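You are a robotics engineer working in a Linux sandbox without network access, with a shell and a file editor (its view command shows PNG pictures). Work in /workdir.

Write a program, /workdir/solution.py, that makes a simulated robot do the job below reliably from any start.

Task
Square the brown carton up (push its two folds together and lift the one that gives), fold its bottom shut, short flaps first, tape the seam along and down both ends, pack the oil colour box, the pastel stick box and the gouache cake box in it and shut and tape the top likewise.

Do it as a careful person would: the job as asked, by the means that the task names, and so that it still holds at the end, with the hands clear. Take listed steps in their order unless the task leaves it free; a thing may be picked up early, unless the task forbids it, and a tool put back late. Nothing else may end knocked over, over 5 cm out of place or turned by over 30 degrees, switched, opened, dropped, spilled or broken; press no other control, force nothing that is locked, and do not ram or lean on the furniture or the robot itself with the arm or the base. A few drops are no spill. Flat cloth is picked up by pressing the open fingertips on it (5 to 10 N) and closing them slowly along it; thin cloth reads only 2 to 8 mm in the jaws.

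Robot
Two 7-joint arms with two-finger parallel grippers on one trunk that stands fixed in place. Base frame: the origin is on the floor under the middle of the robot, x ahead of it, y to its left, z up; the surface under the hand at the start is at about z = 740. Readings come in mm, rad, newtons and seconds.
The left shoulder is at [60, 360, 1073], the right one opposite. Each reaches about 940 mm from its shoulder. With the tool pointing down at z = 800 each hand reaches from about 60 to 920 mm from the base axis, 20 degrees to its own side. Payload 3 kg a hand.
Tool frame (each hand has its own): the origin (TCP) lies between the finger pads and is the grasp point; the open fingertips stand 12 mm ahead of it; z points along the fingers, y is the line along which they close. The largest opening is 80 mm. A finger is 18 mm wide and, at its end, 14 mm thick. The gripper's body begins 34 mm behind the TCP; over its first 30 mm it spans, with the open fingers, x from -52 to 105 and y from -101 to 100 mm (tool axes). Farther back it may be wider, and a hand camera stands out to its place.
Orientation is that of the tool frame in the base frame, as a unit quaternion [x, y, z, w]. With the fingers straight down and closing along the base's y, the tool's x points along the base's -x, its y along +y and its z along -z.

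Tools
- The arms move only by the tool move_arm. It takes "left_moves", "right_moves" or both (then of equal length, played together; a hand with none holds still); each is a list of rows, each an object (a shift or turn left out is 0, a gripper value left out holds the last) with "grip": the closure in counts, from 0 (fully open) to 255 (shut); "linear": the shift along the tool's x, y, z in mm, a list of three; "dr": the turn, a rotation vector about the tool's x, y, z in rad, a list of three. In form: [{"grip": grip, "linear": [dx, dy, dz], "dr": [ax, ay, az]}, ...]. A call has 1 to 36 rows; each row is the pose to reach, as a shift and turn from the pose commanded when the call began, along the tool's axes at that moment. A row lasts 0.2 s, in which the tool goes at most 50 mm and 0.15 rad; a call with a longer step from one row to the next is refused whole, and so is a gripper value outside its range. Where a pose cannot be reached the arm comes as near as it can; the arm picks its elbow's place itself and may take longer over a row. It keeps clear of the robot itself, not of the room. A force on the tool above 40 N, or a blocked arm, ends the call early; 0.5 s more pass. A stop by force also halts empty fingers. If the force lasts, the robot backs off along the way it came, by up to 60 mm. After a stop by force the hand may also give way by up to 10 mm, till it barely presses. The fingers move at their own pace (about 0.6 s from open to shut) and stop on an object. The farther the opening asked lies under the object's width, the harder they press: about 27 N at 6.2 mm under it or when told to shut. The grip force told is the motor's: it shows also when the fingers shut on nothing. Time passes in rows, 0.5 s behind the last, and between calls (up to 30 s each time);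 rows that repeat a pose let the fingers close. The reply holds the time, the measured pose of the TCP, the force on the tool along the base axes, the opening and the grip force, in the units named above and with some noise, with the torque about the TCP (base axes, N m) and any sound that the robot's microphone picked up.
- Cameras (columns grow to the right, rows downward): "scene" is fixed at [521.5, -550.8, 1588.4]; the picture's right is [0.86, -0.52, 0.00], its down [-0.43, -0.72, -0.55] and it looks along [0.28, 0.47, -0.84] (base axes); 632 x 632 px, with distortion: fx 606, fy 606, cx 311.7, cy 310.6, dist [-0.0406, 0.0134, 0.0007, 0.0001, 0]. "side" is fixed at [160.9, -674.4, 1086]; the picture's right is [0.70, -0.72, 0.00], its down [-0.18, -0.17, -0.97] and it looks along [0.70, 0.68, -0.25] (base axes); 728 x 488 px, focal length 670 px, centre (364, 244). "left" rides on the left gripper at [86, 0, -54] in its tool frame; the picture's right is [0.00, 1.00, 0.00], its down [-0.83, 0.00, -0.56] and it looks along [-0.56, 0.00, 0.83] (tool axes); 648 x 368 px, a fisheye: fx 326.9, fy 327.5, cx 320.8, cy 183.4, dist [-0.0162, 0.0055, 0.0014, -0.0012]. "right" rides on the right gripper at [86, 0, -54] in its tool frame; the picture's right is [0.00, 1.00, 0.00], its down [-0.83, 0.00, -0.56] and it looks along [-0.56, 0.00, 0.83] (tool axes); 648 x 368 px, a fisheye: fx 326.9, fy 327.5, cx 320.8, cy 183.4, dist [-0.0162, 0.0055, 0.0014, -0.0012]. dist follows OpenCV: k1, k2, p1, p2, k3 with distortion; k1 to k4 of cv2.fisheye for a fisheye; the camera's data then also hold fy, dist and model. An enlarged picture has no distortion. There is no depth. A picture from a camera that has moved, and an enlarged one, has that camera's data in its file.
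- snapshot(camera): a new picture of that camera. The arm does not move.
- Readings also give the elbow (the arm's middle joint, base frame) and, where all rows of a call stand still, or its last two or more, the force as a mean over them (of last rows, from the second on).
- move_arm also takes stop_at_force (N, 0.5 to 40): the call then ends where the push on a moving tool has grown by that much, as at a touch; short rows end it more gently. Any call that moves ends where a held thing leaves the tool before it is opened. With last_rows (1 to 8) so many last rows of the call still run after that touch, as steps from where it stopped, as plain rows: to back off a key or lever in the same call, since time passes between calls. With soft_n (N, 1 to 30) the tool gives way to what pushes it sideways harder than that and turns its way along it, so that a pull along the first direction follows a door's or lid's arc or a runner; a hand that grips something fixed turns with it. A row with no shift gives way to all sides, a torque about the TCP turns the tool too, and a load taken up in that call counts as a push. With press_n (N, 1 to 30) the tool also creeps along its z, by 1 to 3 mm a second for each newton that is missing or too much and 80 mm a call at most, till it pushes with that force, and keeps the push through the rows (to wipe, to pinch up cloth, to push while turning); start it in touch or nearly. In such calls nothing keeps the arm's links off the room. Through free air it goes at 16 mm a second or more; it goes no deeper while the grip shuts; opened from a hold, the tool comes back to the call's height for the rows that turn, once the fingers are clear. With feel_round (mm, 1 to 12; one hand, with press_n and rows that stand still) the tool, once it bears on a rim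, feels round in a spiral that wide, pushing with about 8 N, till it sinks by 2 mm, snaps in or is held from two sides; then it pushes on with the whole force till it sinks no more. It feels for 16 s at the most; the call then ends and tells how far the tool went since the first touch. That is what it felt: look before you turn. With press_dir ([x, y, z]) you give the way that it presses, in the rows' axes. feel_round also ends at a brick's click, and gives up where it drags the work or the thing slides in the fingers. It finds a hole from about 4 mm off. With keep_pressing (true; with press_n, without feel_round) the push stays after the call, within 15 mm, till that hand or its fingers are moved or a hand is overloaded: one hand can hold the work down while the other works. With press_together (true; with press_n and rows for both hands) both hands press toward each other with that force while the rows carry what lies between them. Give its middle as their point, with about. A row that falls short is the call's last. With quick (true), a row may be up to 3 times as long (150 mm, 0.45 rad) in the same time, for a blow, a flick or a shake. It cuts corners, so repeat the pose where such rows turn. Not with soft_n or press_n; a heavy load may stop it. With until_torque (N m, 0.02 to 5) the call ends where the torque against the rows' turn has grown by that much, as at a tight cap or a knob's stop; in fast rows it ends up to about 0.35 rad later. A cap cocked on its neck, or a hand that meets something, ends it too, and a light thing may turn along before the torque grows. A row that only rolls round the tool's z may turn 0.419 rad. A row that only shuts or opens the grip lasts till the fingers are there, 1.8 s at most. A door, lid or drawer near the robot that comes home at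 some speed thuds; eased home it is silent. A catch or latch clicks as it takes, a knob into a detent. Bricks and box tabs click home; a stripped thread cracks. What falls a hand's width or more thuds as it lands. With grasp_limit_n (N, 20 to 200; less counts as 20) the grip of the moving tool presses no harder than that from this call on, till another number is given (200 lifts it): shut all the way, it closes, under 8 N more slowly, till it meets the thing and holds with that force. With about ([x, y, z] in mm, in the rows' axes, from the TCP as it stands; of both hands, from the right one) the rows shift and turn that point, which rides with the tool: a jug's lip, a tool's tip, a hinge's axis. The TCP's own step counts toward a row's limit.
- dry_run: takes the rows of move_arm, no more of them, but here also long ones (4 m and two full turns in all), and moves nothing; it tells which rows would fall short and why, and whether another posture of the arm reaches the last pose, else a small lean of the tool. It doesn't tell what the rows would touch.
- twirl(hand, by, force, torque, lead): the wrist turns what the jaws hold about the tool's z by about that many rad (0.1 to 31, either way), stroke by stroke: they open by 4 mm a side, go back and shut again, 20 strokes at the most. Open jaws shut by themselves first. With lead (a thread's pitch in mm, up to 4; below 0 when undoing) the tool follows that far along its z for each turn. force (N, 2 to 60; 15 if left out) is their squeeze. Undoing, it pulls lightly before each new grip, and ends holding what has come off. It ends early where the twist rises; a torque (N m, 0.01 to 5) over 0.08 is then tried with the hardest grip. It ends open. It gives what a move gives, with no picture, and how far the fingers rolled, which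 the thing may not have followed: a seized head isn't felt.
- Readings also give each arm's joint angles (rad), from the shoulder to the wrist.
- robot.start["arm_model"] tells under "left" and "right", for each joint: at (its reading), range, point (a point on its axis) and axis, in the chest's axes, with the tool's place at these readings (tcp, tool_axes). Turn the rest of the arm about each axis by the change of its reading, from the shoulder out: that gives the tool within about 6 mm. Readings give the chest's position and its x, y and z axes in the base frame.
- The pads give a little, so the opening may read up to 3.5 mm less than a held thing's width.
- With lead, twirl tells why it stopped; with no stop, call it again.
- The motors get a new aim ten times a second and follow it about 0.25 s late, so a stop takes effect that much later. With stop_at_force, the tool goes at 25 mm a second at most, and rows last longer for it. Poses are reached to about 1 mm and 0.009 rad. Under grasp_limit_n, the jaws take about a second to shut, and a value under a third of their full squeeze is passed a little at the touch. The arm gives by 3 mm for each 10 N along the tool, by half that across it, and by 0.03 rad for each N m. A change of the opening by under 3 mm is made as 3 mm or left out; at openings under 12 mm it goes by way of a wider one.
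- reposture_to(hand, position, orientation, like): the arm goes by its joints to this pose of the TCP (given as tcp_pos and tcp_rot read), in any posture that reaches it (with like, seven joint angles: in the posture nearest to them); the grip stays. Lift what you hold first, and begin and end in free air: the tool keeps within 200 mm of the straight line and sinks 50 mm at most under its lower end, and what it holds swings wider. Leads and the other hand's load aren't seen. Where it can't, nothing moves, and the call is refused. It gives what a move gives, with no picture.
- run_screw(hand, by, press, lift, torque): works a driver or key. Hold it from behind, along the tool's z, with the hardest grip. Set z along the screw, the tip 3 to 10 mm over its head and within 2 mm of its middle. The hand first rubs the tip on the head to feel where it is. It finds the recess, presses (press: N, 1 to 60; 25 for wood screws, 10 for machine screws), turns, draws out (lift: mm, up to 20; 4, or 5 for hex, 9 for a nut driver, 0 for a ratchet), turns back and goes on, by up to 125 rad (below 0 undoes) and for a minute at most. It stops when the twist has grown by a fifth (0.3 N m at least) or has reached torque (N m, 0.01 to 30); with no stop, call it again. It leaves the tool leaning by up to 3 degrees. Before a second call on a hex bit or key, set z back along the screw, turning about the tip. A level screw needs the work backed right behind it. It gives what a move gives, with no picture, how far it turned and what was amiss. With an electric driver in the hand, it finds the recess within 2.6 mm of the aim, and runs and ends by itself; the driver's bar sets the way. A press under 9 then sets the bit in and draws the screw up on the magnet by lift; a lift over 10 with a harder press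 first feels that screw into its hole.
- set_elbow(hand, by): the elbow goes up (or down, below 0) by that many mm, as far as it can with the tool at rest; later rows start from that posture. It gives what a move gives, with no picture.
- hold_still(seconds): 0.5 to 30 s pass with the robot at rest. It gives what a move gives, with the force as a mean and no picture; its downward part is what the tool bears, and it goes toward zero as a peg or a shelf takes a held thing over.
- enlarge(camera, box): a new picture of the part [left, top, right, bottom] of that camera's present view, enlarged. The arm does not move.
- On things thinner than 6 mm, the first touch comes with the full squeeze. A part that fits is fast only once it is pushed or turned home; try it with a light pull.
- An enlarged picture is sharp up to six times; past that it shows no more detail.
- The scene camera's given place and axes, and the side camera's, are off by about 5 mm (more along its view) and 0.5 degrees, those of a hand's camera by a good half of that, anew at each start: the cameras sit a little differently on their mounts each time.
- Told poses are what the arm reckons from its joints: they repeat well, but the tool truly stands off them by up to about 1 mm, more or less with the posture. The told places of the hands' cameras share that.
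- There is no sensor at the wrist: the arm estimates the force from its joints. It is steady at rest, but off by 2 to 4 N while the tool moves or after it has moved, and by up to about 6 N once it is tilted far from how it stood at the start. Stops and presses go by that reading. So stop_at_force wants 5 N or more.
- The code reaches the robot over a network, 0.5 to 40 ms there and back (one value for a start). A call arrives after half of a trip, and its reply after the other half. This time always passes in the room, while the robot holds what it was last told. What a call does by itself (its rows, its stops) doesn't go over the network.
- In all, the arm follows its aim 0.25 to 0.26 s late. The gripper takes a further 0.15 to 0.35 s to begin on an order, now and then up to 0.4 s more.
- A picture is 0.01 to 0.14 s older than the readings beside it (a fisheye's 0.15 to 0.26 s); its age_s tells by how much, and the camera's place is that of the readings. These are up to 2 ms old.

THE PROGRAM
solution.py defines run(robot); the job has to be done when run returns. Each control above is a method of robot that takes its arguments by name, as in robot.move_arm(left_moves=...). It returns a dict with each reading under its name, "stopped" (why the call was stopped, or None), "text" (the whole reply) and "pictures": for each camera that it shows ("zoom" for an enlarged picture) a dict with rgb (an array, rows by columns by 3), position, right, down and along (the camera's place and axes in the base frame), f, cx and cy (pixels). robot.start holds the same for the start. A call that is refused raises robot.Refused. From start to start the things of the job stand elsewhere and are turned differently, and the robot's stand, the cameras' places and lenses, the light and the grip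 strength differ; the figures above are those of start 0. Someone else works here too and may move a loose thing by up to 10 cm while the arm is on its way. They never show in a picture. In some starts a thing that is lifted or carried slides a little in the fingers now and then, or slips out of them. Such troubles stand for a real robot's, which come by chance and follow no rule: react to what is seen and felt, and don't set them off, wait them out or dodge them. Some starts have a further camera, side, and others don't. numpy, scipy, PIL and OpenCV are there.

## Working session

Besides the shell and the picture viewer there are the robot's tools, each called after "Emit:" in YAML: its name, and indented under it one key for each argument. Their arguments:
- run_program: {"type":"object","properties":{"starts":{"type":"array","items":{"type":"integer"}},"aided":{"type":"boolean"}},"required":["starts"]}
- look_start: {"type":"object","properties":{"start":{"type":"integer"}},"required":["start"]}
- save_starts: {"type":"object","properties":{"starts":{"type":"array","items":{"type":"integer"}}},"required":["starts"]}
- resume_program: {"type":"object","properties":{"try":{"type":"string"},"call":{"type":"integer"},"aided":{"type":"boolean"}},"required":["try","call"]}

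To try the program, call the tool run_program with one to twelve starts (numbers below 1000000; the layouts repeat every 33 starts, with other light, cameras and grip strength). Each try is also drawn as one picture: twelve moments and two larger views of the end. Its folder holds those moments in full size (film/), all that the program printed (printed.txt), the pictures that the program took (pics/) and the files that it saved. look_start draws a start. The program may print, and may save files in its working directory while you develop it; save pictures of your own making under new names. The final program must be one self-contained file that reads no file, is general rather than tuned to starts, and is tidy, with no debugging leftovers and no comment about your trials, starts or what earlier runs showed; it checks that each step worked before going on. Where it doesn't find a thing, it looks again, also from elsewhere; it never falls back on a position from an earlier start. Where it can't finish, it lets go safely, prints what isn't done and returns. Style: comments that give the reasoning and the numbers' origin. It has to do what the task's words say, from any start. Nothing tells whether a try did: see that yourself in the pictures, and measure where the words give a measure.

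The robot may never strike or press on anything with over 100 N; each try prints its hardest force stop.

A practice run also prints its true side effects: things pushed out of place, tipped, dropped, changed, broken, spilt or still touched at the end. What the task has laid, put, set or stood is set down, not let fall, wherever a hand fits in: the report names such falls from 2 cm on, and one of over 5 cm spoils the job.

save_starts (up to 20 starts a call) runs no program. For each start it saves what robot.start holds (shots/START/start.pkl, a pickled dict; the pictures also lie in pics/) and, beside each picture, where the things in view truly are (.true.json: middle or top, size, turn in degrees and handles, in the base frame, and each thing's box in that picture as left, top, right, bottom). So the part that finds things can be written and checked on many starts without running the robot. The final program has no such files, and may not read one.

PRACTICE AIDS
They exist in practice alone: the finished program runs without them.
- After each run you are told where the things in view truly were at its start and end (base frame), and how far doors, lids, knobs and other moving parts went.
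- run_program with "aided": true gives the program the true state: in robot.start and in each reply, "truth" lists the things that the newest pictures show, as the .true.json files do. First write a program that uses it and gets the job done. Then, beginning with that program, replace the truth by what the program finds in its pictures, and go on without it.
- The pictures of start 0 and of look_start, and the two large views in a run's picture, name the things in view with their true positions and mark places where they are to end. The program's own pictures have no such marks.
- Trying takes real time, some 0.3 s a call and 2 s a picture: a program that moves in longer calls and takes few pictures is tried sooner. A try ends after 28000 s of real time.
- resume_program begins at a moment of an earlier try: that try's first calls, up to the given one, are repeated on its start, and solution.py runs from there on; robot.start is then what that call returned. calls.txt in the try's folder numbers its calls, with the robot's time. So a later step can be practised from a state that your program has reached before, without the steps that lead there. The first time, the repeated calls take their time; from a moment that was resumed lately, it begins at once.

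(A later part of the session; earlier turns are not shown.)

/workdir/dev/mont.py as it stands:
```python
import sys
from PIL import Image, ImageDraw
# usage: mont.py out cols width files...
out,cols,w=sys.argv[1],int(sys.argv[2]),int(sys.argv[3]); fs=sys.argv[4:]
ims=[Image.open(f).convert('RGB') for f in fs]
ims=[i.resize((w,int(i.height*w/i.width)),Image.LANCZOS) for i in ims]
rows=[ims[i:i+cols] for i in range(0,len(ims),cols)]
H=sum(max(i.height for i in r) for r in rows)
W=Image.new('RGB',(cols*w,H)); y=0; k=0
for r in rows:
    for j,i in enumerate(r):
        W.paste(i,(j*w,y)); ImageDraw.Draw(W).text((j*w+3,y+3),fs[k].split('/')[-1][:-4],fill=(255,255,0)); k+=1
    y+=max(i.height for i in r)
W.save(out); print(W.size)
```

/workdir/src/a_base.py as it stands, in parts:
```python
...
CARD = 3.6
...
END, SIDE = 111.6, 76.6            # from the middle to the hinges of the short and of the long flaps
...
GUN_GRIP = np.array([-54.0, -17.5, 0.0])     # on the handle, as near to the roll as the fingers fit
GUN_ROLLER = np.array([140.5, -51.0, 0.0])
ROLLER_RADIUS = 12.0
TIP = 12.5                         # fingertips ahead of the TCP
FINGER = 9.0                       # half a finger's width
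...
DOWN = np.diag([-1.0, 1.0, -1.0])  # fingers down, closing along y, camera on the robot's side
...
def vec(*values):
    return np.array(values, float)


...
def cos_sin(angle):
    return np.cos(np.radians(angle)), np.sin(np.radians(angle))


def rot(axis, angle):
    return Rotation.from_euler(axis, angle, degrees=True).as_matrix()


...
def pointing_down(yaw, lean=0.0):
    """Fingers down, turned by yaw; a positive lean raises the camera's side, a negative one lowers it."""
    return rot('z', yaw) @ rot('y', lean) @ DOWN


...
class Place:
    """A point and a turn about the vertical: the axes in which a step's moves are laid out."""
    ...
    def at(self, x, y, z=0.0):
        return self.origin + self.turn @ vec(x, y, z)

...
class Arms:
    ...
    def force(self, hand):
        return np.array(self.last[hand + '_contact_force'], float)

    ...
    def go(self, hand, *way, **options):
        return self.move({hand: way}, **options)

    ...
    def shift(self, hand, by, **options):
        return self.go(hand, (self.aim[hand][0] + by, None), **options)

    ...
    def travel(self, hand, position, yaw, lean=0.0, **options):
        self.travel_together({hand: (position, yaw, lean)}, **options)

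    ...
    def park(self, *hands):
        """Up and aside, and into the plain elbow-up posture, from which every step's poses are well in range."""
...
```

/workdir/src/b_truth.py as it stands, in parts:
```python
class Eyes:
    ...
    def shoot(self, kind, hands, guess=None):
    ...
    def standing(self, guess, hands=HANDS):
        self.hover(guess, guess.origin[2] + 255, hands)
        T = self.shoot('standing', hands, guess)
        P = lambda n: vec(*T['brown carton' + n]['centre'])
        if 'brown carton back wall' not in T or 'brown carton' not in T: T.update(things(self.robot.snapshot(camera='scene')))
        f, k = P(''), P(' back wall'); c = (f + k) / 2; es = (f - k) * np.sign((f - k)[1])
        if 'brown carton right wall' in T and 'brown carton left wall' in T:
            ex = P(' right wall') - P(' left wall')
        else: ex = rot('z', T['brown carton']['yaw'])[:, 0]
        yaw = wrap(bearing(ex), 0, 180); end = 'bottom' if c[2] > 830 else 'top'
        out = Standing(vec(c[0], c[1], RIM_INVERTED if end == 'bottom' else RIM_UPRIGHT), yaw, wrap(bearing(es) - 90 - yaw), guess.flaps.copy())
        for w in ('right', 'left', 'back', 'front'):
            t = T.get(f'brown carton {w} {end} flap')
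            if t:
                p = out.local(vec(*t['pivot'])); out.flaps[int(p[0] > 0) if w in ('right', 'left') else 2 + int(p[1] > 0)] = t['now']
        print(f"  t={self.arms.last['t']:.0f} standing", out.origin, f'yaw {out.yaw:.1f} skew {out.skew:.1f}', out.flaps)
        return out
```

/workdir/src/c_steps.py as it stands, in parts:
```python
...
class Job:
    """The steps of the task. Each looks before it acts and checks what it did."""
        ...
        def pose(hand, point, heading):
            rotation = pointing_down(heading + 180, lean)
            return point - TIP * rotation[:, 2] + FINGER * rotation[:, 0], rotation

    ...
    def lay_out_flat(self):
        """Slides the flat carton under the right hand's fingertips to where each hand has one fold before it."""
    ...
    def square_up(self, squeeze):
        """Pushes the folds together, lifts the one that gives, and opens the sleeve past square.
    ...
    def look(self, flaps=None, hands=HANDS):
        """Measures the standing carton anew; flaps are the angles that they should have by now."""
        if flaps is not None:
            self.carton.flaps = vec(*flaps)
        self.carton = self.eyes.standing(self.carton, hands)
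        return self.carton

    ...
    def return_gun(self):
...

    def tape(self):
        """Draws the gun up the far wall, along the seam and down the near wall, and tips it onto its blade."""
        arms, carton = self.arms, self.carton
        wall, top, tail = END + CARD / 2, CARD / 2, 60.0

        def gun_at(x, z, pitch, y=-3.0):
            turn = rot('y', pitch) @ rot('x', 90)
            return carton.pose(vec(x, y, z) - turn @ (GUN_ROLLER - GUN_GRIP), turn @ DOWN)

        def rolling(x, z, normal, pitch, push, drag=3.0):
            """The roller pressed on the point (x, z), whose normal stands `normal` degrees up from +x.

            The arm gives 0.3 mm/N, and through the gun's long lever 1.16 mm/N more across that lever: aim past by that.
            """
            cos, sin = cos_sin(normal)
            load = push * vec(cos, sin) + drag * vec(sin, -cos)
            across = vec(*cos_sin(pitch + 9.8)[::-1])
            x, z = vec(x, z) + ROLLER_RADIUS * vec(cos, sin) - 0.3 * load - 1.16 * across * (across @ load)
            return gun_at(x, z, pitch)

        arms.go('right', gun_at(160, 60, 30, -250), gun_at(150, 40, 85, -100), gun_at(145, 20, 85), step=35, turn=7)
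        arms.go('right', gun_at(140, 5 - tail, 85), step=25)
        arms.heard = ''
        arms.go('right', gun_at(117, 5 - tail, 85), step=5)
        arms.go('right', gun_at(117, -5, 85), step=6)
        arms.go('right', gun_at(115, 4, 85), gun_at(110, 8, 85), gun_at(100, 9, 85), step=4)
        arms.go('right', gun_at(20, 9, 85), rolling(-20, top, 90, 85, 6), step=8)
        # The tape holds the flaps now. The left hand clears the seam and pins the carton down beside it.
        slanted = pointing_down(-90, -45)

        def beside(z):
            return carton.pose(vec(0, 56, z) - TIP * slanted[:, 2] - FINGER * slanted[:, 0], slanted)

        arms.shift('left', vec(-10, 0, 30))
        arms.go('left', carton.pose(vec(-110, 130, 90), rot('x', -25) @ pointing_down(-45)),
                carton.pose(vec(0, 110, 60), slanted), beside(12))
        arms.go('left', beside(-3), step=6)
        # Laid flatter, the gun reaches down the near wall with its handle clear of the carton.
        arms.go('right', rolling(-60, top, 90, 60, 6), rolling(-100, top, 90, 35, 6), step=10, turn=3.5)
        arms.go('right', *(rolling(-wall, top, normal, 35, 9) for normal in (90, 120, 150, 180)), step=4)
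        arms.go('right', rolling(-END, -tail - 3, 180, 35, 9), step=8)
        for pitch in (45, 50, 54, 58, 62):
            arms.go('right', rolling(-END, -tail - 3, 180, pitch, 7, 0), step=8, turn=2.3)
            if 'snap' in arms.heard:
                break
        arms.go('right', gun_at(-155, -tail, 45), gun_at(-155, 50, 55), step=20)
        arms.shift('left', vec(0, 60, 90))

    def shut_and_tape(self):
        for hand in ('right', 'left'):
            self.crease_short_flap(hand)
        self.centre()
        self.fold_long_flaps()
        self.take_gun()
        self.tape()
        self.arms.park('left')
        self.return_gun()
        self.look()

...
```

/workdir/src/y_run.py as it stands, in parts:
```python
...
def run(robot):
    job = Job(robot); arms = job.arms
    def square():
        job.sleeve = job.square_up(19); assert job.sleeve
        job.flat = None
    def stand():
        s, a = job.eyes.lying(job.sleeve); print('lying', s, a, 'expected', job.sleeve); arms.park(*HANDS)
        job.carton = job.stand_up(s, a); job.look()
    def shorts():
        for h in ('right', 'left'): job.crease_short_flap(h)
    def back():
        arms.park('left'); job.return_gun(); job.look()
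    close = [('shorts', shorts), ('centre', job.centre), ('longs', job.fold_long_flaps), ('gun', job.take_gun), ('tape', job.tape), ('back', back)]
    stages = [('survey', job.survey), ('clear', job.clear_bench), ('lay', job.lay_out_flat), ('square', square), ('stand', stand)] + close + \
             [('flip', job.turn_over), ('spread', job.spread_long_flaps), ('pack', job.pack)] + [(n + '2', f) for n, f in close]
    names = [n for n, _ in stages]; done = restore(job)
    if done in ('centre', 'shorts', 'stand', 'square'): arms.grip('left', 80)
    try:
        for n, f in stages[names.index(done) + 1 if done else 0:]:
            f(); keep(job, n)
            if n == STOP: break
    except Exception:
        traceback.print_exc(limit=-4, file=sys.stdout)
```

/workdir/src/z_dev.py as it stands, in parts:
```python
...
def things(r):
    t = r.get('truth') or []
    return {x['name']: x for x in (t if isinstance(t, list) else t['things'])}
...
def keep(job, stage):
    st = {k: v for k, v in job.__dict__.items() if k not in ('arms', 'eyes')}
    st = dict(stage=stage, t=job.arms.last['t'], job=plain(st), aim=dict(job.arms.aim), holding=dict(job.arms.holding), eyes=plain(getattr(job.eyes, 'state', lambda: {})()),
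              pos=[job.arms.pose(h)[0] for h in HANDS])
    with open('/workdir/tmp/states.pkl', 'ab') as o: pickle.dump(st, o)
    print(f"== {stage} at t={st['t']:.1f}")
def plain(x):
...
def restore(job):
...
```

View /workdir/tmp/a.png

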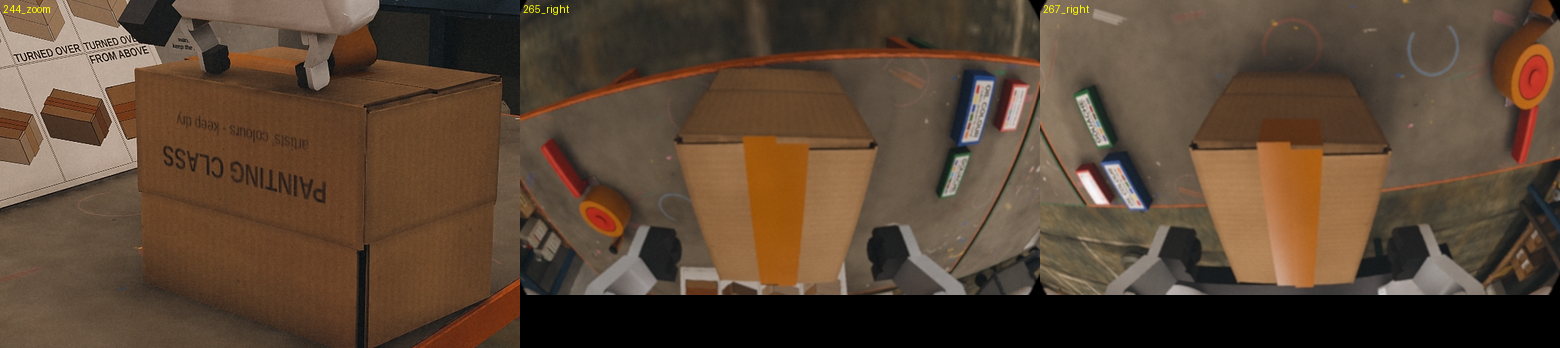

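```bash
cd /workdir
python3 - <<'E'
s=open('src/c_steps.py').read()
a=s.index("    def tape(self):"); b=s.index("    def shut_and_tape")
s=s[:a]+'''    def tape(self):
        """Draws the gun up the far wall, along the seam and down the near wall, and tips it onto its blade.

        The tape takes hold from about 5 N on, so the roller is given twice that. It is lifted round the two edges,
        on which it would jam; the tape spans those few millimetres by itself.
        """
        arms, carton = self.arms, self.carton
        wall, top, tail = END + CARD / 2, CARD / 2, 60.0
        lever = GUN_ROLLER - GUN_GRIP

        def gun_at(x, z, pitch, y=-3.0):
            turn = rot('y', pitch) @ rot('x', 90)
            return carton.pose(vec(x, y, z) - turn @ lever, turn @ DOWN)

        def give(pitch, load):
            """The arm gives 0.3 mm/N, and through the gun's long lever 1.16 mm/N more across that lever."""
            across = vec(*cos_sin(pitch + 9.8)[::-1])
            return 0.3 * load + 1.16 * across * (across @ load)

        def rolling(x, z, normal, pitch, push=10.0, drag=3.0):
            """The roller pressed on the point (x, z), whose normal stands `normal` degrees up from +x."""
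            cos, sin = cos_sin(normal)
            load = push * vec(cos, sin) + drag * vec(sin, -cos)
            return gun_at(*(vec(x, z) + ROLLER_RADIUS * vec(cos, sin) - give(pitch, load)), pitch)

        def bear_on(x, z, normal, pitch):
            """Presses until the push is felt to be right, in case the gun sits in the fingers otherwise than thought."""
            nonlocal lever
            cos, sin = cos_sin(normal)
            for _ in range(4):
                arms.go('right', rolling(x, z, normal, pitch, drag=0), step=5)
                missing = 10 - (arms.force('right') - unloaded) @ carton.turn @ vec(cos, 0, sin)
                if abs(missing) < 2.5:
                    return
                deeper = np.clip(0.8 * missing * give(pitch, vec(cos, sin)) @ vec(cos, sin), -6, 8)
                lever = lever + deeper * vec(cos, 0, sin) @ rot('y', pitch) @ rot('x', 90)

        def pin(x, y, z, lean):
            rotation = pointing_down(-90, -lean)
            return carton.pose(vec(x, y, z) - TIP * rotation[:, 2] - FINGER * rotation[:, 0], rotation)

        arms.go('right', gun_at(160, 60, 30, -250), gun_at(150, 40, 85, -100), gun_at(145, 20, 85), step=35, turn=7)
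        arms.go('right', gun_at(140, 3 - tail, 85), step=25)
        unloaded = arms.force('right')
        bear_on(wall, 3 - tail, 0, 85)
        arms.go('right', rolling(wall, -5, 0, 85), gun_at(wall + 5, 4, 85), gun_at(wall + 9, 17, 85),
                gun_at(wall - 8, 19, 85), step=6)
        bear_on(wall - 8, top, 90, 85)
        arms.go('right', rolling(-20, top, 90, 85), step=8)
        # The tape holds the flaps now. The left hand clears the seam and pins the carton down beside it.
        arms.shift('left', vec(-10, 0, 30))
        arms.go('left', carton.pose(vec(-110, 130, 90), rot('x', -25) @ pointing_down(-45)), pin(0, 110, 60, 45),
                pin(0, 56, 12, 45))
        arms.go('left', pin(0, 56, -3, 45), step=6)
        # Laid flatter, the gun reaches down the near wall with its handle clear of the carton.
        arms.go('right', *(rolling(-20 - 8 * i, top, 90, 85 - 5 * i) for i in range(1, 11)), step=25)
        # From the middle, with both fingertips and about 18 N, the left hand can hold the carton against the roller.
        arms.go('left', pin(0, 56, 20, 45), pin(45, 0, 15, 8), opening=80)
        arms.go('left', pin(45, 0, -5, 8), step=6)
        arms.go('right', rolling(-wall, top, 90, 35), gun_at(-wall - 28, 10, 35), gun_at(-wall - 24, -9, 35), step=6)
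        bear_on(-wall, -9, 180, 35)
        arms.go('right', rolling(-wall, -tail, 180, 35, 12), step=6)
        arms.heard = ''
        for pitch in (44, 48, 52, 56, 60):
            arms.go('right', rolling(-wall, -tail, 180, pitch, 8, 0), step=8, turn=2.3)
            if 'snap' in arms.heard:
                break
        arms.go('right', gun_at(-155, -tail, 45), gun_at(-155, 50, 55), step=20)
        arms.shift('left', vec(0, 30, 90))

'''+s[b:]
open('src/c_steps.py','w').write(s)
E
cat > dev/x1.py <<'E'

def run(robot):
    job = Job(robot); arms = job.arms; restore(job); carton = job.carton
    true = Place(carton.origin.copy(), carton.yaw); carton.origin = carton.at(-3, 0, 0)
    job.tape(); arms.park('left')
    with suppress(Slipped): job.return_gun()
    arms.holding['right'] = False
    arms.travel('right', true.at(-130, 0, 110), true.yaw, 0, opening=80); robot.snapshot(camera='right')
    arms.travel('right', true.at(130, 0, 110), true.yaw + 180, 0); robot.snapshot(camera='right')
E
dev/m "" dev/x1.py
```

```text
(no output)
```

Emit:
resume_program:
  try: "052_start23"
  call: 180
  aided: true

```text
start 23: the program ran to its end; ended at 348 s after 30 calls; force stops 0; side effects: none; picture: runs/062_start23/film.png
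truly, at the start (base frame, mm): brown carton middle [675.0, -85.0, 742.0], turned -90.0 degrees; oil colour box middle [626.0, 223.0, 755.0], turned 42.0 degrees; brown carton inside top [633.0, -85.0, 818.0], turned -90.0 degrees; pastel stick box middle [867.0, 157.0, 753.0], turned 64.0 degrees; gouache cake box middle [730.0, 188.0, 751.0], turned -84.0 degrees; brown carton back bottom flap middle [589.0, -235.0, 751.0], turned to 0.0 degrees (shut 90.0, open 0.0); brown carton front bottom flap middle [589.0, -85.0, 742.0], turned to 0.0 degrees (shut 90.0, open 0.0); brown carton back wall middle [675.0, -235.0, 751.0], turned to 178.0 degrees (shut 90.0, open 0.0); brown carton right bottom flap middle [593.0, -270.0, 744.0], turned to -0.0 degrees (shut 90.0, open 0.0); brown carton left bottom flap middle [593.0, -50.0, 748.0], turned to 0.0 degrees (shut 90.0, open 0.0); brown carton right wall middle [675.0, -270.0, 744.0], turned to 2.0 degrees (shut 90.0, open 0.0); brown carton left wall middle [675.0, -50.0, 748.0], turned to 2.0 degrees (shut 90.0, open 0.0); brown carton back top flap middle [761.0, -235.0, 751.0], turned to 0.0 degrees (shut 90.0, open 0.0); brown carton front top flap middle [761.0, -85.0, 742.0], turned to 0.0 degrees (shut 90.0, open 0.0); brown carton right top flap middle [757.0, -270.0, 744.0], turned to -0.0 degrees (shut 90.0, open 0.0); brown carton left top flap middle [757.0, -50.0, 748.0], turned to 0.0 degrees (shut 90.0, open 0.0)
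truly, at the end (base frame, mm): brown carton middle [635.0, 3.0, 864.0], turned 175.0 degrees; oil colour box middle [584.0, 254.0, 755.0], turned 0.0 degrees; brown carton inside top [628.0, -74.0, 906.0], turned 175.0 degrees; pastel stick box middle [582.0, 359.0, 753.0], turned 0.0 degrees; gouache cake box middle [726.0, 255.0, 751.0], turned 0.0 degrees; brown carton left bottom flap middle [699.0, -78.0, 908.0], turned to 90.0 degrees (shut 90.0, open 0.0); brown carton left wall middle [736.0, -83.0, 864.0], turned to 87.4 degrees (shut 90.0, open 0.0); brown carton front bottom flap middle [632.0, -35.0, 912.0], turned to 90.3 degrees (shut 90.0, open 0.0); brown carton back bottom flap middle [618.0, -112.0, 912.0], turned to 90.3 degrees (shut 90.0, open 0.0); brown carton back wall middle [615.0, -150.0, 864.0], turned to 92.6 degrees (shut 90.0, open 0.0); brown carton right bottom flap middle [551.0, -68.0, 908.0], turned to 90.0 degrees (shut 90.0, open 0.0); brown carton left top flap middle [736.0, -83.0, 782.0], turned to 0.1 degrees (shut 90.0, open 0.0); brown carton front top flap middle [635.0, 2.0, 778.0], turned to 0.6 degrees (shut 90.0, open 0.0); brown carton back top flap middle [615.0, -149.0, 778.0], turned to 1.3 degrees (shut 90.0, open 0.0); brown carton right wall middle [514.0, -64.0, 864.0], turned to 87.4 degrees (shut 90.0, open 0.0); brown carton right top flap middle [514.0, -63.0, 782.0], turned to -0.1 degrees (shut 90.0, open 0.0)
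truly, parts that move: brown carton back bottom flap turns from 90 (shut) to 0 (open) degrees: 0 at the start, 0 to 90.3 on the way, 90.3 at the end; brown carton front bottom flap turns from 90 (shut) to 0 (open) degrees: 0 at the start, 0 to 90.3 on the way, 90.3 at the end; brown carton back wall turns from 90 (shut) to 0 (open) degrees: 178 at the start, 92.6 to 178 on the way, 92.6 at the end; brown carton right bottom flap turns from 90 (shut) to 0 (open) degrees: -0 at the start, -0 to 90 on the way, 90 at the end; brown carton left bottom flap turns from 90 (shut) to 0 (open) degrees: 0 at the start, 0 to 90 on the way, 90 at the end; brown carton right wall turns from 90 (shut) to 0 (open) degrees: 2 at the start, 2 to 87.4 on the way, 87.4 at the end; brown carton left wall turns from 90 (shut) to 0 (open) degrees: 2 at the start, 2 to 87.4 on the way, 87.4 at the end; brown carton back top flap turns from 90 (shut) to 0 (open) degrees: 0 at the start, 0 to 4.3 on the way, 1.3 at the end
restored gun mismatch 0.3
```

```bash
cd /workdir; dev/lg 062 "tape:" 40 300 | sed 's/ t90.* t -0 [^ ]* [^ ]* [^ ]*//'; python3 dev/mont.py tmp/a.png 2 520 $(ls runs/062*/pics/*.png | tail -2)
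```

```text
290.4 tape:851 R[784.6 -95.3 1126.3]F[1.3 -0.4 -0.7]o22m64 C[636 0 864] y174.0
291.7 tape:852 R[778.7 -94.7 1050.4]F[0.9 -0.7 1.2]o22m59 C[636 0 864] y174.0
293.4 tape:854 R[752.3 -93.3 1051.3]F[9.7 -0.8 0.1]o22m64 C[634 0 864] y174.0
297.3 tape:855 R[744.9 -90.8 1125.8]F[1.7 -1. -1.8]o22m69 C[633 0 864] y175.0 heard: rip, rip
298.2 tape:857 R[745.7 -91.1 1122.6]F[1.2 -1.1 9.9]o22m69 C[633 0 864] y175.0 heard: rip
302.1 tape:858 R[617.8 -77.6 1123.]F[3.1 -0.3 12.1]o22m55 C[633 0 864] y175.0 heard: rip, rip, rip
303.0 tape:860 L[524.6 -63.4 953.2]F[0.6 0.3 1.3]o1m41 C[633 1 864] y175.0
306.7 tape:861 L[626.9 -17.5 939.1]F[1.3 5. 1.]o1m65 C[634 1 864] y175.0
307.8 tape:863 L[627.5 -17.4 928.3]F[1.8 3.8 8.4]o1m64 C[634 1 864] y175.0
311.7 tape:865 R[377.1 -50.7 1057.7]F[3.1 -1.4 10.9]o22m13 C[634 2 864] y175.0 heard: rip, rip [-3 -20 26 163 118 80 -22]
313.4 tape:867 L[666.3 -86.8 940.7]F[1.1 0.2 0.5]o80m57 C[634 2 864] y175.0 t90 phi87 b 90 90 90 90 t nan 0 3 0
314.7 tape:868 L[665.3 -87.5 926.6]F[-2.2 1.9 10.2]o80m56 C[634 2 864] y175.0 t90 phi87 b 90 90 90 90 t nan 0 3 0
317.4 tape:869 R[347.3 -48.1 1042.]F[3.1 -0.3 1.4]o22m8 C[634 2 864] y175.0 t90 phi87 b 90 90 90 90 t nan 0 3 0 [0 -22 27 167 121 81 -22]
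318.9 tape:870 R[365.4 -49.9 1046.6]F[-6.3 2.4 0.9]o22m11 C[636 2 864] y175.0 t90 phi87 b 90 90 90 90 t nan 0 2 0 heard: rip [-1 -19 26 164 119 80 -20]
319.6 tape:870 R[367. -49.9 1047.2]F[-6.8 2. 1.2]o22m11 C[636 2 864] y175.0 t90 phi87 b 90 90 90 90 t nan 0 2 0 [-1 -19 26 164 119 80 -20]
321.9 tape:871 R[367.5 -50.7 994.5]F[-5.7 0.6 1.2]o22m13 C[636 2 864] y175.0 t90 phi87 b 90 90 90 90 t nan 0 2 0 heard: rip [-3 -7 26 163 118 81 -31]
323.3 tape:874 R[391.5 -53.7 1014.8]F[-4.1 -0.7 -0.9]o22m16 C[636 2 864] y175.0 t90 phi87 b 90 90 90 90 t nan 0 2 0
324.2 tape:874 R[401.5 -53.8 1022.2]F[-9.7 0.7 1.6]o22m17 C[636 2 864] y175.0 t90 phi87 b 90 90 90 90 t nan 0 2 1 heard: snap
326.7 tape:877 R[386.5 -52.3 1139.]F[-1.1 3. -4.4]o22m16 C[635 2 864] y175.0 t90 phi87 b 90 90 90 90 t nan 0 2 0 the left forearm leant on something, up to 4 N
327.8 tape:878 L[665.1 -56.8 1011.1]F[1.1 0.5 -0.5]o80m65 C[635 3 864] y175.0 t90 phi87 b 90 90 90 90 t nan 0 1 1 the left forearm leant on something, up to 7 N
(1040, 295)
```

View /workdir/tmp/a.png

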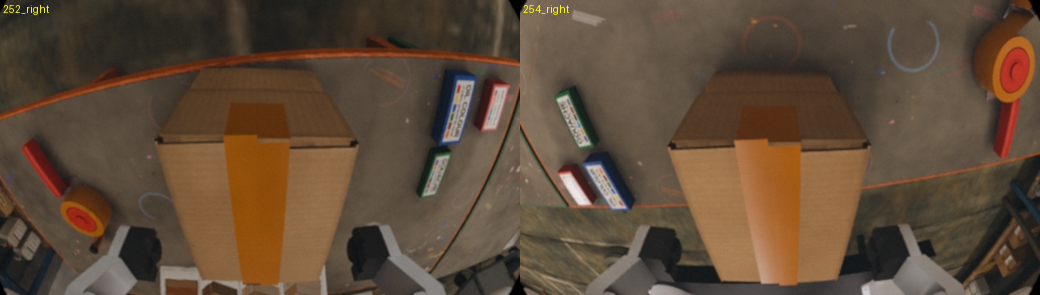

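```bash
cd /workdir; python3 - <<'E'
s=open('src/c_steps.py').read()
s=s.replace("""        arms.go('right', gun_at(-155, -tail, 45), gun_at(-155, 50, 55), step=20)
        arms.shift('left', vec(0, 30, 90))
""","""        arms.go('right', gun_at(-150, -tail, 42), step=15)
        arms.go('left', pin(45, 0, 30, 8), pin(0, 200, 120, 8))
        arms.go('right', gun_at(-150, 40, 52), step=25)
""").replace("pin(45, 0, -5, 8)","pin(45, 0, -7, 8)")
open('src/c_steps.py','w').write(s)
s=open('src/b_truth.py').read()
s=s.replace("""        T = self.shoot('standing', hands, guess)
""","""        T = self.shoot('standing', hands, guess)
        if sum('carton' in n for n in T) < 9: T.update(things(self.robot.snapshot(camera='side')))
""")
s+='''
    def taped(self, c):
        for x, yaw in ((-140, 0), (125, 180)):
            self.arms.travel('right', c.at(x, 0, 110), c.yaw + yaw, opening=80); self.shoot('tape', ['right'], c)
'''
open('src/b_truth.py','w').write(s)
s=open('src/y_run.py').read()
s=s.replace("job.return_gun(); job.look()","job.return_gun(); job.look(); arms.park('left'); job.eyes.taped(job.carton); arms.park('right')")
s=s.replace("job.sleeve = job.square_up(19); assert job.sleeve","job.sleeve = job.square_up(19)\n        if not job.sleeve: print('second squeeze'); job.lay_out_flat(); job.sleeve = job.square_up(22.5)")
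s=s.replace("        traceback.print_exc(limit=-4, file=sys.stdout)","        print(traceback.format_exc(limit=-3)[-700:])")
open('src/y_run.py','w').write(s)
s=open('src/b_truth.py').read()
s=s.replace("""print(f"  t={self.arms.last['t']:.0f} standing", out.origin, f'yaw {out.yaw:.1f} skew {out.skew:.1f}', out.flaps)""","""note(f"standing", out.origin, f'yaw {out.yaw:.1f} skew {out.skew:.1f}', out.flaps)""")
open('src/b_truth.py','w').write(s)
s=open('src/z_dev.py').read()
s=s.replace("""print(f"== {stage} at t={st['t']:.1f}")""","""note(f"== {stage} at t={st['t']:.1f}")""")
s+='''def note(*a):
    with open('log.txt', 'a') as o: print('  #', *a, file=o)
'''
open('src/z_dev.py','w').write(s)
E
sed -i 's#\$d/printed.txt#$d/log.txt#' dev/callat; dev/m
```

```text
(no output)
```

Emit:
run_program:
  starts: [0,18,27,26]
  aided: true

```text
start 0: the program ran to its end; ended at 142 s after 99 calls; force stops 0; side effects: none; picture: runs/063_start0/film.png
truly, at the start (base frame, mm): brown carton middle [725.0, -85.0, 742.0], turned -90.0 degrees; oil colour box middle [642.0, 235.0, 755.0], turned -177.0 degrees; brown carton inside top [683.0, -85.0, 818.0], turned -90.0 degrees; pastel stick box middle [711.0, 65.0, 753.0], turned 12.0 degrees; gouache cake box middle [904.0, 115.0, 751.0], turned 130.0 degrees; brown carton back bottom flap middle [639.0, -235.0, 751.0], turned to 0.0 degrees (shut 90.0, open 0.0); brown carton left bottom flap middle [643.0, -50.0, 748.0], turned to 0.0 degrees (shut 90.0, open 0.0); brown carton right bottom flap middle [643.0, -270.0, 744.0], turned to -0.0 degrees (shut 90.0, open 0.0); brown carton front bottom flap middle [639.0, -85.0, 742.0], turned to 0.0 degrees (shut 90.0, open 0.0); brown carton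 back wall middle [725.0, -235.0, 751.0], turned to 178.0 degrees (shut 90.0, open 0.0); brown carton left wall middle [725.0, -50.0, 748.0], turned to 2.0 degrees (shut 90.0, open 0.0); brown carton right wall middle [725.0, -270.0, 744.0], turned to 2.0 degrees (shut 90.0, open 0.0); brown carton left top flap middle [807.0, -50.0, 748.0], turned to 0.0 degrees (shut 90.0, open 0.0); brown carton back top flap middle [811.0, -235.0, 751.0], turned to 0.0 degrees (shut 90.0, open 0.0); brown carton right top flap middle [807.0, -270.0, 744.0], turned to -0.0 degrees (shut 90.0, open 0.0); brown carton front top flap middle [811.0, -85.0, 742.0], turned to 0.0 degrees (shut 90.0, open 0.0)
truly, at the end (base frame, mm): brown carton middle [668.0, 40.0, 742.0], turned -89.0 degrees; oil colour box middle [635.0, 255.0, 755.0], turned -180.0 degrees; brown carton inside top [626.0, 39.0, 818.0], turned -89.0 degrees; pastel stick box middle [775.0, 256.0, 753.0], turned 0.0 degrees; gouache cake box middle [635.0, 360.0, 751.0], turned 180.0 degrees; brown carton back bottom flap middle [583.0, -12.0, 887.0], turned to 0.1 degrees (shut 90.0, open 0.0); brown carton back wall middle [670.0, -10.0, 887.0], turned to 109.4 degrees (shut 90.0, open 0.0); brown carton back top flap middle [756.0, -8.0, 887.0], turned to 0.1 degrees (shut 90.0, open 0.0); brown carton right bottom flap middle [589.0, -99.0, 814.0], turned to 0.0 degrees (shut 90.0, open 0.0); brown carton right wall middle [672.0, -97.0, 814.0], turned to 70.6 degrees (shut 90.0, open 0.0); brown carton left bottom flap middle [584.0, 125.0, 815.0], turned to 0.0 degrees (shut 90.0, open 0.0); brown carton left wall middle [666.0, 127.0, 815.0], turned to 70.6 degrees (shut 90.0, open 0.0); brown carton right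 top flap middle [754.0, -95.0, 814.0], turned to 0.0 degrees (shut 90.0, open 0.0); brown carton left top flap middle [749.0, 129.0, 815.0], turned to 0.0 degrees (shut 90.0, open 0.0); brown carton front bottom flap middle [582.0, 38.0, 742.0], turned to 0.0 degrees (shut 90.0, open 0.0); brown carton front top flap middle [755.0, 42.0, 742.0], turned to 0.0 degrees (shut 90.0, open 0.0)
truly, parts that move: brown carton back bottom flap turns from 90 (shut) to 0 (open) degrees: 0 at the start, 0 to 0.1 on the way, 0.1 at the end; brown carton left bottom flap turns from 90 (shut) to 0 (open) degrees: 0 at the start, 0 to 0 on the way, 0 at the end; brown carton right bottom flap turns from 90 (shut) to 0 (open) degrees: -0 at the start, -0 to -0 on the way, 0 at the end; brown carton front bottom flap turns from 90 (shut) to 0 (open) degrees: 0 at the start, 0 to 0 on the way, 0 at the end; brown carton back wall turns from 90 (shut) to 0 (open) degrees: 178 at the start, 46.7 to 178 on the way, 109.4 at the end; brown carton left wall turns from 90 (shut) to 0 (open) degrees: 2 at the start, 2 to 133.3 on the way, 70.6 at the end; brown carton right wall turns from 90 (shut) to 0 (open) degrees: 2 at the start, 2 to 133.3 on the way, 70.6 at the end; brown carton left top flap turns from 90 (shut) to 0 (open) degrees: 0 at the start, 0 to 0 on the way, 0 at the end
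Traceback (most recent call last):
  File "solution.py", line 1045, in run
    f(); keep(job, n)
    ~^^
  File "solution.py", line 1032, in stand
    s, a = job.eyes.lying(job.sleeve); print('lying', s, a, 'expected', job.sleeve); arms.park(*HANDS)
           ~~~~~~~~~~~~~~^^^^^^^^^^^^
  File "solution.py", line 322, in lying
    T = self.shoot('lying', HANDS, guess); c = T['brown carton']
                                               ~^^^^^^^^^^^^^^^^
KeyError: 'brown carton'

start 18: the program ran to its end; ended at 468 s after 285 calls; force stops 0; side effects: none; picture: runs/063_start18/film.png
truly, at the start (base frame, mm): brown carton middle [598.0, -238.0, 742.0], turned -17.0 degrees; oil colour box middle [773.0, 143.0, 755.0], turned -133.0 degrees; brown carton inside top [585.0, -278.0, 818.0], turned -17.0 degrees; pastel stick box middle [550.0, 135.0, 753.0], turned -157.0 degrees; gouache cake box middle [696.0, 22.0, 751.0], turned 19.0 degrees; brown carton left bottom flap middle [540.0, -306.0, 748.0], turned to 0.0 degrees (shut 90.0, open 0.0); brown carton front bottom flap middle [572.0, -320.0, 742.0], turned to 0.0 degrees (shut 90.0, open 0.0); red tape gun middle [654.0, -516.0, 769.0], turned 10.0 degrees; brown carton left wall middle [564.0, -227.0, 748.0], turned to 2.0 degrees (shut 90.0, open 0.0); brown carton back bottom flap middle [715.0, -365.0, 751.0], turned to 0.0 degrees (shut 90.0, open 0.0); brown carton back wall middle [741.0, -283.0, 751.0], turned to 178.0 degrees (shut 90.0, open 0.0); brown carton left top flap middle [589.0, -148.0, 748.0], turned to 0.0 degrees (shut 90.0, open 0.0); brown carton front top flap middle [624.0, -155.0, 742.0], turned to 0.0 degrees (shut 90.0, open 0.0); brown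 carton back top flap middle [767.0, -200.0, 751.0], turned to 0.0 degrees (shut 90.0, open 0.0); brown carton right top flap middle [799.0, -214.0, 744.0], turned to -0.0 degrees (shut 90.0, open 0.0)
truly, at the end (base frame, mm): brown carton middle [631.0, 2.0, 790.0], turned -6.0 degrees; oil colour box middle [627.0, -73.0, 759.0], turned -95.0 degrees; brown carton inside top [623.0, -74.0, 748.0], turned -6.0 degrees; pastel stick box middle [627.0, -73.0, 787.0], turned -96.0 degrees; gouache cake box middle [654.0, 255.0, 751.0], turned 0.0 degrees; brown carton front top flap middle [632.0, 17.0, 873.0], turned to -23.6 degrees (shut 90.0, open 0.0); brown carton front bottom flap middle [627.0, -36.0, 742.0], turned to 90.2 degrees (shut 90.0, open 0.0); brown carton back top flap middle [620.0, -167.0, 873.0], turned to -23.4 degrees (shut 90.0, open 0.0); brown carton left bottom flap middle [553.0, -66.0, 746.0], turned to 89.9 degrees (shut 90.0, open 0.0); brown carton right bottom flap middle [699.0, -84.0, 746.0], turned to 89.9 degrees (shut 90.0, open 0.0); brown carton right wall middle [737.0, -86.0, 790.0], turned to 87.4 degrees (shut 90.0, open 0.0); brown carton left wall middle [515.0, -63.0, 790.0], turned to 87.4 degrees (shut 90.0, open 0.0); brown carton right top flap middle [737.0, -86.0, 872.0], turned to 0.0 degrees (shut 90.0, open 0.0); brown carton left top flap middle [515.0, -63.0, 872.0], turned to 0.3 degrees (shut 90.0, open 0.0); brown carton back bottom flap middle [625.0, -113.0, 742.0], turned to 90.3 degrees (shut 90.0, open 0.0); red tape gun middle [655.0, -517.0, 769.0], turned 10.0 degrees
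truly, parts that move: brown carton left bottom flap turns from 90 (shut) to 0 (open) degrees: 0 at the start, 0 to 116.6 on the way, 89.9 at the end; brown carton front bottom flap turns from 90 (shut) to 0 (open) degrees: 0 at the start, -6.2 to 90.3 on the way, 90.2 at the end; brown carton left wall turns from 90 (shut) to 0 (open) degrees: 2 at the start, 2 to 132.6 on the way, 87.4 at the end; brown carton back bottom flap turns from 90 (shut) to 0 (open) degrees: 0 at the start, -1.9 to 90.3 on the way, 90.3 at the end; brown carton back wall turns from 90 (shut) to 0 (open) degrees: 178 at the start, 47.4 to 178 on the way, 92.6 at the end; brown carton left top flap turns from 90 (shut) to 0 (open) degrees: 0 at the start, 0 to 0.3 on the way, 0.3 at the end; brown carton front top flap turns from 90 (shut) to 0 (open) degrees: 0 at the start, -53.3 to 1.6 on the way, -23.6 at the end; brown carton back top flap turns from 90 (shut) to 0 (open) degrees: 0 at the start, -52.8 to 4.3 on the way, -23.4 at the end
lying Place(origin=array([659.,  61., 740.]), yaw=2.0) 69.3 expected Place(origin=array([659.,  64., 740.]), yaw=2.0)
Traceback (most recent call last):
  File "solution.py", line 434, in pick
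    if not arms.go('left', (position, None), step=10, until_force=10):
           ~~~~~~~^^^^^^^^^^^^^^^^^^^^^^^^^^^^^^^^^^^^^^^^^^^^^^^^^^^
  File "solution.py", line 208, in go
    return self.move({hand: way}, **options)
           ~~~~~~~~~^^^^^^^^^^^^^^^^^^^^^^^^
  File "solution.py", line 204, in move
    raise Trouble(stopped) if stopped else OutOfReach('a pose was out of reach')
<run_path>.OutOfReach: a pose was out of reach

start 27: the program ran to its end; ended at 97 s after 71 calls; force stops 0; side effects: none; picture: runs/063_start27/film.png
truly, at the start (base frame, mm): brown carton middle [587.0, -211.0, 742.0], turned 3.0 degrees; oil colour box middle [614.0, -2.0, 755.0], turned 74.0 degrees; brown carton inside top [589.0, -253.0, 818.0], turned 3.0 degrees; pastel stick box middle [848.0, 84.0, 753.0], turned -115.0 degrees; gouache cake box middle [591.0, 144.0, 751.0], turned -14.0 degrees; brown carton left bottom flap middle [557.0, -295.0, 748.0], turned to 0.0 degrees (shut 90.0, open 0.0); brown carton front bottom flap middle [592.0, -297.0, 742.0], turned to 0.0 degrees (shut 90.0, open 0.0); brown carton left wall middle [552.0, -213.0, 748.0], turned to 2.0 degrees (shut 90.0, open 0.0); brown carton left top flap middle [547.0, -131.0, 748.0], turned to 0.0 degrees (shut 90.0, open 0.0); brown carton front top flap middle [582.0, -125.0, 742.0], turned to 0.0 degrees (shut 90.0, open 0.0); brown carton back top flap middle [732.0, -116.0, 751.0], turned to 0.0 degrees (shut 90.0, open 0.0); red tape gun middle [654.0, -516.0, 769.0], turned 10.0 degrees; brown carton right top flap middle [767.0, -118.0, 744.0], turned to -0.0 degrees (shut 90.0, open 0.0); brown carton back bottom flap middle [742.0, -288.0, 751.0],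 turned to 0.0 degrees (shut 90.0, open 0.0); brown carton back wall middle [737.0, -202.0, 751.0], turned to 178.0 degrees (shut 90.0, open 0.0); brown carton right bottom flap middle [776.0, -283.0, 744.0], turned to -0.0 degrees (shut 90.0, open 0.0)
truly, at the end (base frame, mm): oil colour box middle [676.0, 254.0, 755.0], turned 0.0 degrees; brown carton inside top [579.0, 36.0, 818.0], turned -62.0 degrees; pastel stick box middle [535.0, 360.0, 753.0], turned -180.0 degrees; gouache cake box middle [535.0, 255.0, 751.0], turned 0.0 degrees; brown carton left bottom flap middle [527.0, 48.0, 748.0], turned to 0.0 degrees (shut 90.0, open 0.0); brown carton front bottom flap middle [540.0, 16.0, 742.0], turned to 0.0 degrees (shut 90.0, open 0.0); brown carton left wall middle [600.0, 87.0, 748.0], turned to 2.0 degrees (shut 90.0, open 0.0); brown carton back bottom flap middle [610.0, -117.0, 751.0], turned to 0.0 degrees (shut 90.0, open 0.0); brown carton back wall middle [686.0, -77.0, 751.0], turned to 178.0 degrees (shut 90.0, open 0.0); brown carton right bottom flap middle [629.0, -146.0, 744.0], turned to -0.0 degrees (shut 90.0, open 0.0); brown carton left top flap middle [673.0, 125.0, 748.0], turned to 0.0 degrees (shut 90.0, open 0.0); brown carton right wall middle [702.0, -108.0, 744.0], turned to 2.0 degrees (shut 90.0, open 0.0); brown carton front top flap middle [693.0, 96.0, 742.0], turned to 0.0 degrees (shut 90.0, open 0.0); brown carton back top flap middle [762.0, -37.0, 751.0], turned to 0.0 degrees (shut 90.0, open 0.0); brown carton right top flap middle [775.0, -70.0, 744.0], turned to -0.0 degrees (shut 90.0, open 0.0)
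truly, parts that move: brown carton left bottom flap turns from 90 (shut) to 0 (open) degrees: 0 at the start, 0 to 0 on the way, 0 at the end; brown carton front bottom flap turns from 90 (shut) to 0 (open) degrees: 0 at the start, 0 to 0 on the way, 0 at the end; brown carton left wall turns from 90 (shut) to 0 (open) degrees: 2 at the start, 2 to 2 on the way, 2 at the end; brown carton left top flap turns from 90 (shut) to 0 (open) degrees: 0 at the start, 0 to 0 on the way, 0 at the end; brown carton front top flap turns from 90 (shut) to 0 (open) degrees: 0 at the start, 0 to 0 on the way, 0 at the end; brown carton back top flap turns from 90 (shut) to 0 (open) degrees: 0 at the start, 0 to 0 on the way, 0 at the end; brown carton right top flap turns from 90 (shut) to 0 (open) degrees: -0 at the start, -0 to -0 on the way, -0 at the end; brown carton back bottom flap turns from 90 (shut) to 0 (open) degrees: 0 at the start, 0 to 0 on the way, 0 at the end
Traceback (most recent call last):
  File "solution.py", line 553, in lay_out_flat
    self.flat = flat = self.eyes.flat(self.flat)
                       ~~~~~~~~~~~~~~^^^^^^^^^^^
  File "solution.py", line 318, in flat
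    return self.as_flat(self.shoot('flat', ['right'], guess))
           ~~~~~~~~~~~~^^^^^^^^^^^^^^^^^^^^^^^^^^^^^^^^^^^^^^
  File "solution.py", line 288, in as_flat
    c = T['brown carton']; yaw = c['yaw'] + 90
        ~^^^^^^^^^^^^^^^^
KeyError: 'brown carton'

start 26: the program ran to its end; ended at 10 s after 11 calls; force stops 0; side effects: none; picture: runs/063_start26/film.png
truly, at the start (base frame, mm): brown carton middle [690.0, -196.0, 742.0], turned -55.0 degrees; oil colour box middle [640.0, 28.0, 755.0], turned -66.0 degrees; brown carton inside top [656.0, -220.0, 818.0], turned -55.0 degrees; pastel stick box middle [794.0, -26.0, 753.0], turned 179.0 degrees; gouache cake box middle [848.0, 99.0, 751.0], turned 65.0 degrees; brown carton front bottom flap middle [619.0, -245.0, 742.0], turned to 0.0 degrees (shut 90.0, open 0.0); brown carton left bottom flap middle [602.0, -214.0, 748.0], turned to 0.0 degrees (shut 90.0, open 0.0); brown carton back bottom flap middle [704.0, -369.0, 751.0], turned to 0.0 degrees (shut 90.0, open 0.0); brown carton right bottom flap middle [728.0, -395.0, 744.0], turned to -0.0 degrees (shut 90.0, open 0.0); brown carton left wall middle [670.0, -167.0, 748.0], turned to 2.0 degrees (shut 90.0, open 0.0); brown carton back wall middle [775.0, -320.0, 751.0], turned to 178.0 degrees (shut 90.0, open 0.0); brown carton left top flap middle [738.0, -120.0, 748.0], turned to 0.0 degrees (shut 90.0, open 0.0); brown carton front top flap middle [761.0, -147.0, 742.0], turned to 0.0 degrees (shut 90.0, open 0.0); brown carton back top flap middle [846.0, -270.0, 751.0], turned to 0.0 degrees (shut 90.0, open 0.0); brown carton right top flap middle [863.0, -302.0, 744.0], turned to -0.0 degrees (shut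 90.0, open 0.0); red tape gun middle [754.0, -566.0, 769.0], turned 10.0 degrees
truly, at the end (base frame, mm): brown carton middle [690.0, -196.0, 742.0], turned -55.0 degrees; oil colour box middle [640.0, 28.0, 755.0], turned -66.0 degrees; brown carton inside top [656.0, -220.0, 818.0], turned -55.0 degrees; pastel stick box middle [794.0, -26.0, 753.0], turned 179.0 degrees; gouache cake box middle [848.0, 99.0, 751.0], turned 65.0 degrees; brown carton left bottom flap middle [602.0, -214.0, 748.0], turned to 0.0 degrees (shut 90.0, open 0.0); brown carton front bottom flap middle [619.0, -245.0, 742.0], turned to 0.0 degrees (shut 90.0, open 0.0); brown carton left wall middle [670.0, -167.0, 748.0], turned to 2.0 degrees (shut 90.0, open 0.0); brown carton back bottom flap middle [704.0, -369.0, 751.0], turned to 0.0 degrees (shut 90.0, open 0.0); brown carton back wall middle [775.0, -320.0, 751.0], turned to 178.0 degrees (shut 90.0, open 0.0); brown carton right bottom flap middle [728.0, -395.0, 744.0], turned to -0.0 degrees (shut 90.0, open 0.0); brown carton left top flap middle [738.0, -120.0, 748.0], turned to 0.0 degrees (shut 90.0, open 0.0); brown carton front top flap middle [761.0, -147.0, 742.0], turned to 0.0 degrees (shut 90.0, open 0.0); brown carton back top flap middle [846.0, -270.0, 751.0], turned to 0.0 degrees (shut 90.0, open 0.0); brown carton right top flap middle [863.0, -302.0, 744.0], turned to -0.0 degrees (shut 90.0, open 0.0)
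truly, parts that move: brown carton front bottom flap turns from 90 (shut) to 0 (open) degrees: 0 at the start, 0 to 0 on the way, 0 at the end; brown carton left bottom flap turns from 90 (shut) to 0 (open) degrees: 0 at the start, 0 to 0 on the way, 0 at the end; brown carton back bottom flap turns from 90 (shut) to 0 (open) degrees: 0 at the start, 0 to 0 on the way, 0 at the end; brown carton right bottom flap turns from 90 (shut) to 0 (open) degrees: -0 at the start, -0 to -0 on the way, -0 at the end; brown carton left wall turns from 90 (shut) to 0 (open) degrees: 2 at the start, 2 to 2 on the way, 2 at the end; brown carton back wall turns from 90 (shut) to 0 (open) degrees: 178 at the start, 178 to 178 on the way, 178 at the end; brown carton left top flap turns from 90 (shut) to 0 (open) degrees: 0 at the start, 0 to 0 on the way, 0 at the end; brown carton front top flap turns from 90 (shut) to 0 (open) degrees: 0 at the start, 0 to 0 on the way, 0 at the end
Traceback (most recent call last):
  File "solution.py", line 1045, in run
    f(); keep(job, n)
    ~^^
  File "solution.py", line 380, in survey
    self.edge, self.flat, self.gun, self.boxes = self.eyes.survey()
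                                                 ~~~~~~~~~~~~~~~~^^
  File "solution.py", line 298, in survey
    g = T['red tape gun']; s = int(os.getcwd().split('start')[-1]) % 33
        ~^^^^^^^^^^^^^^^^
KeyError: 'red tape gun'
```

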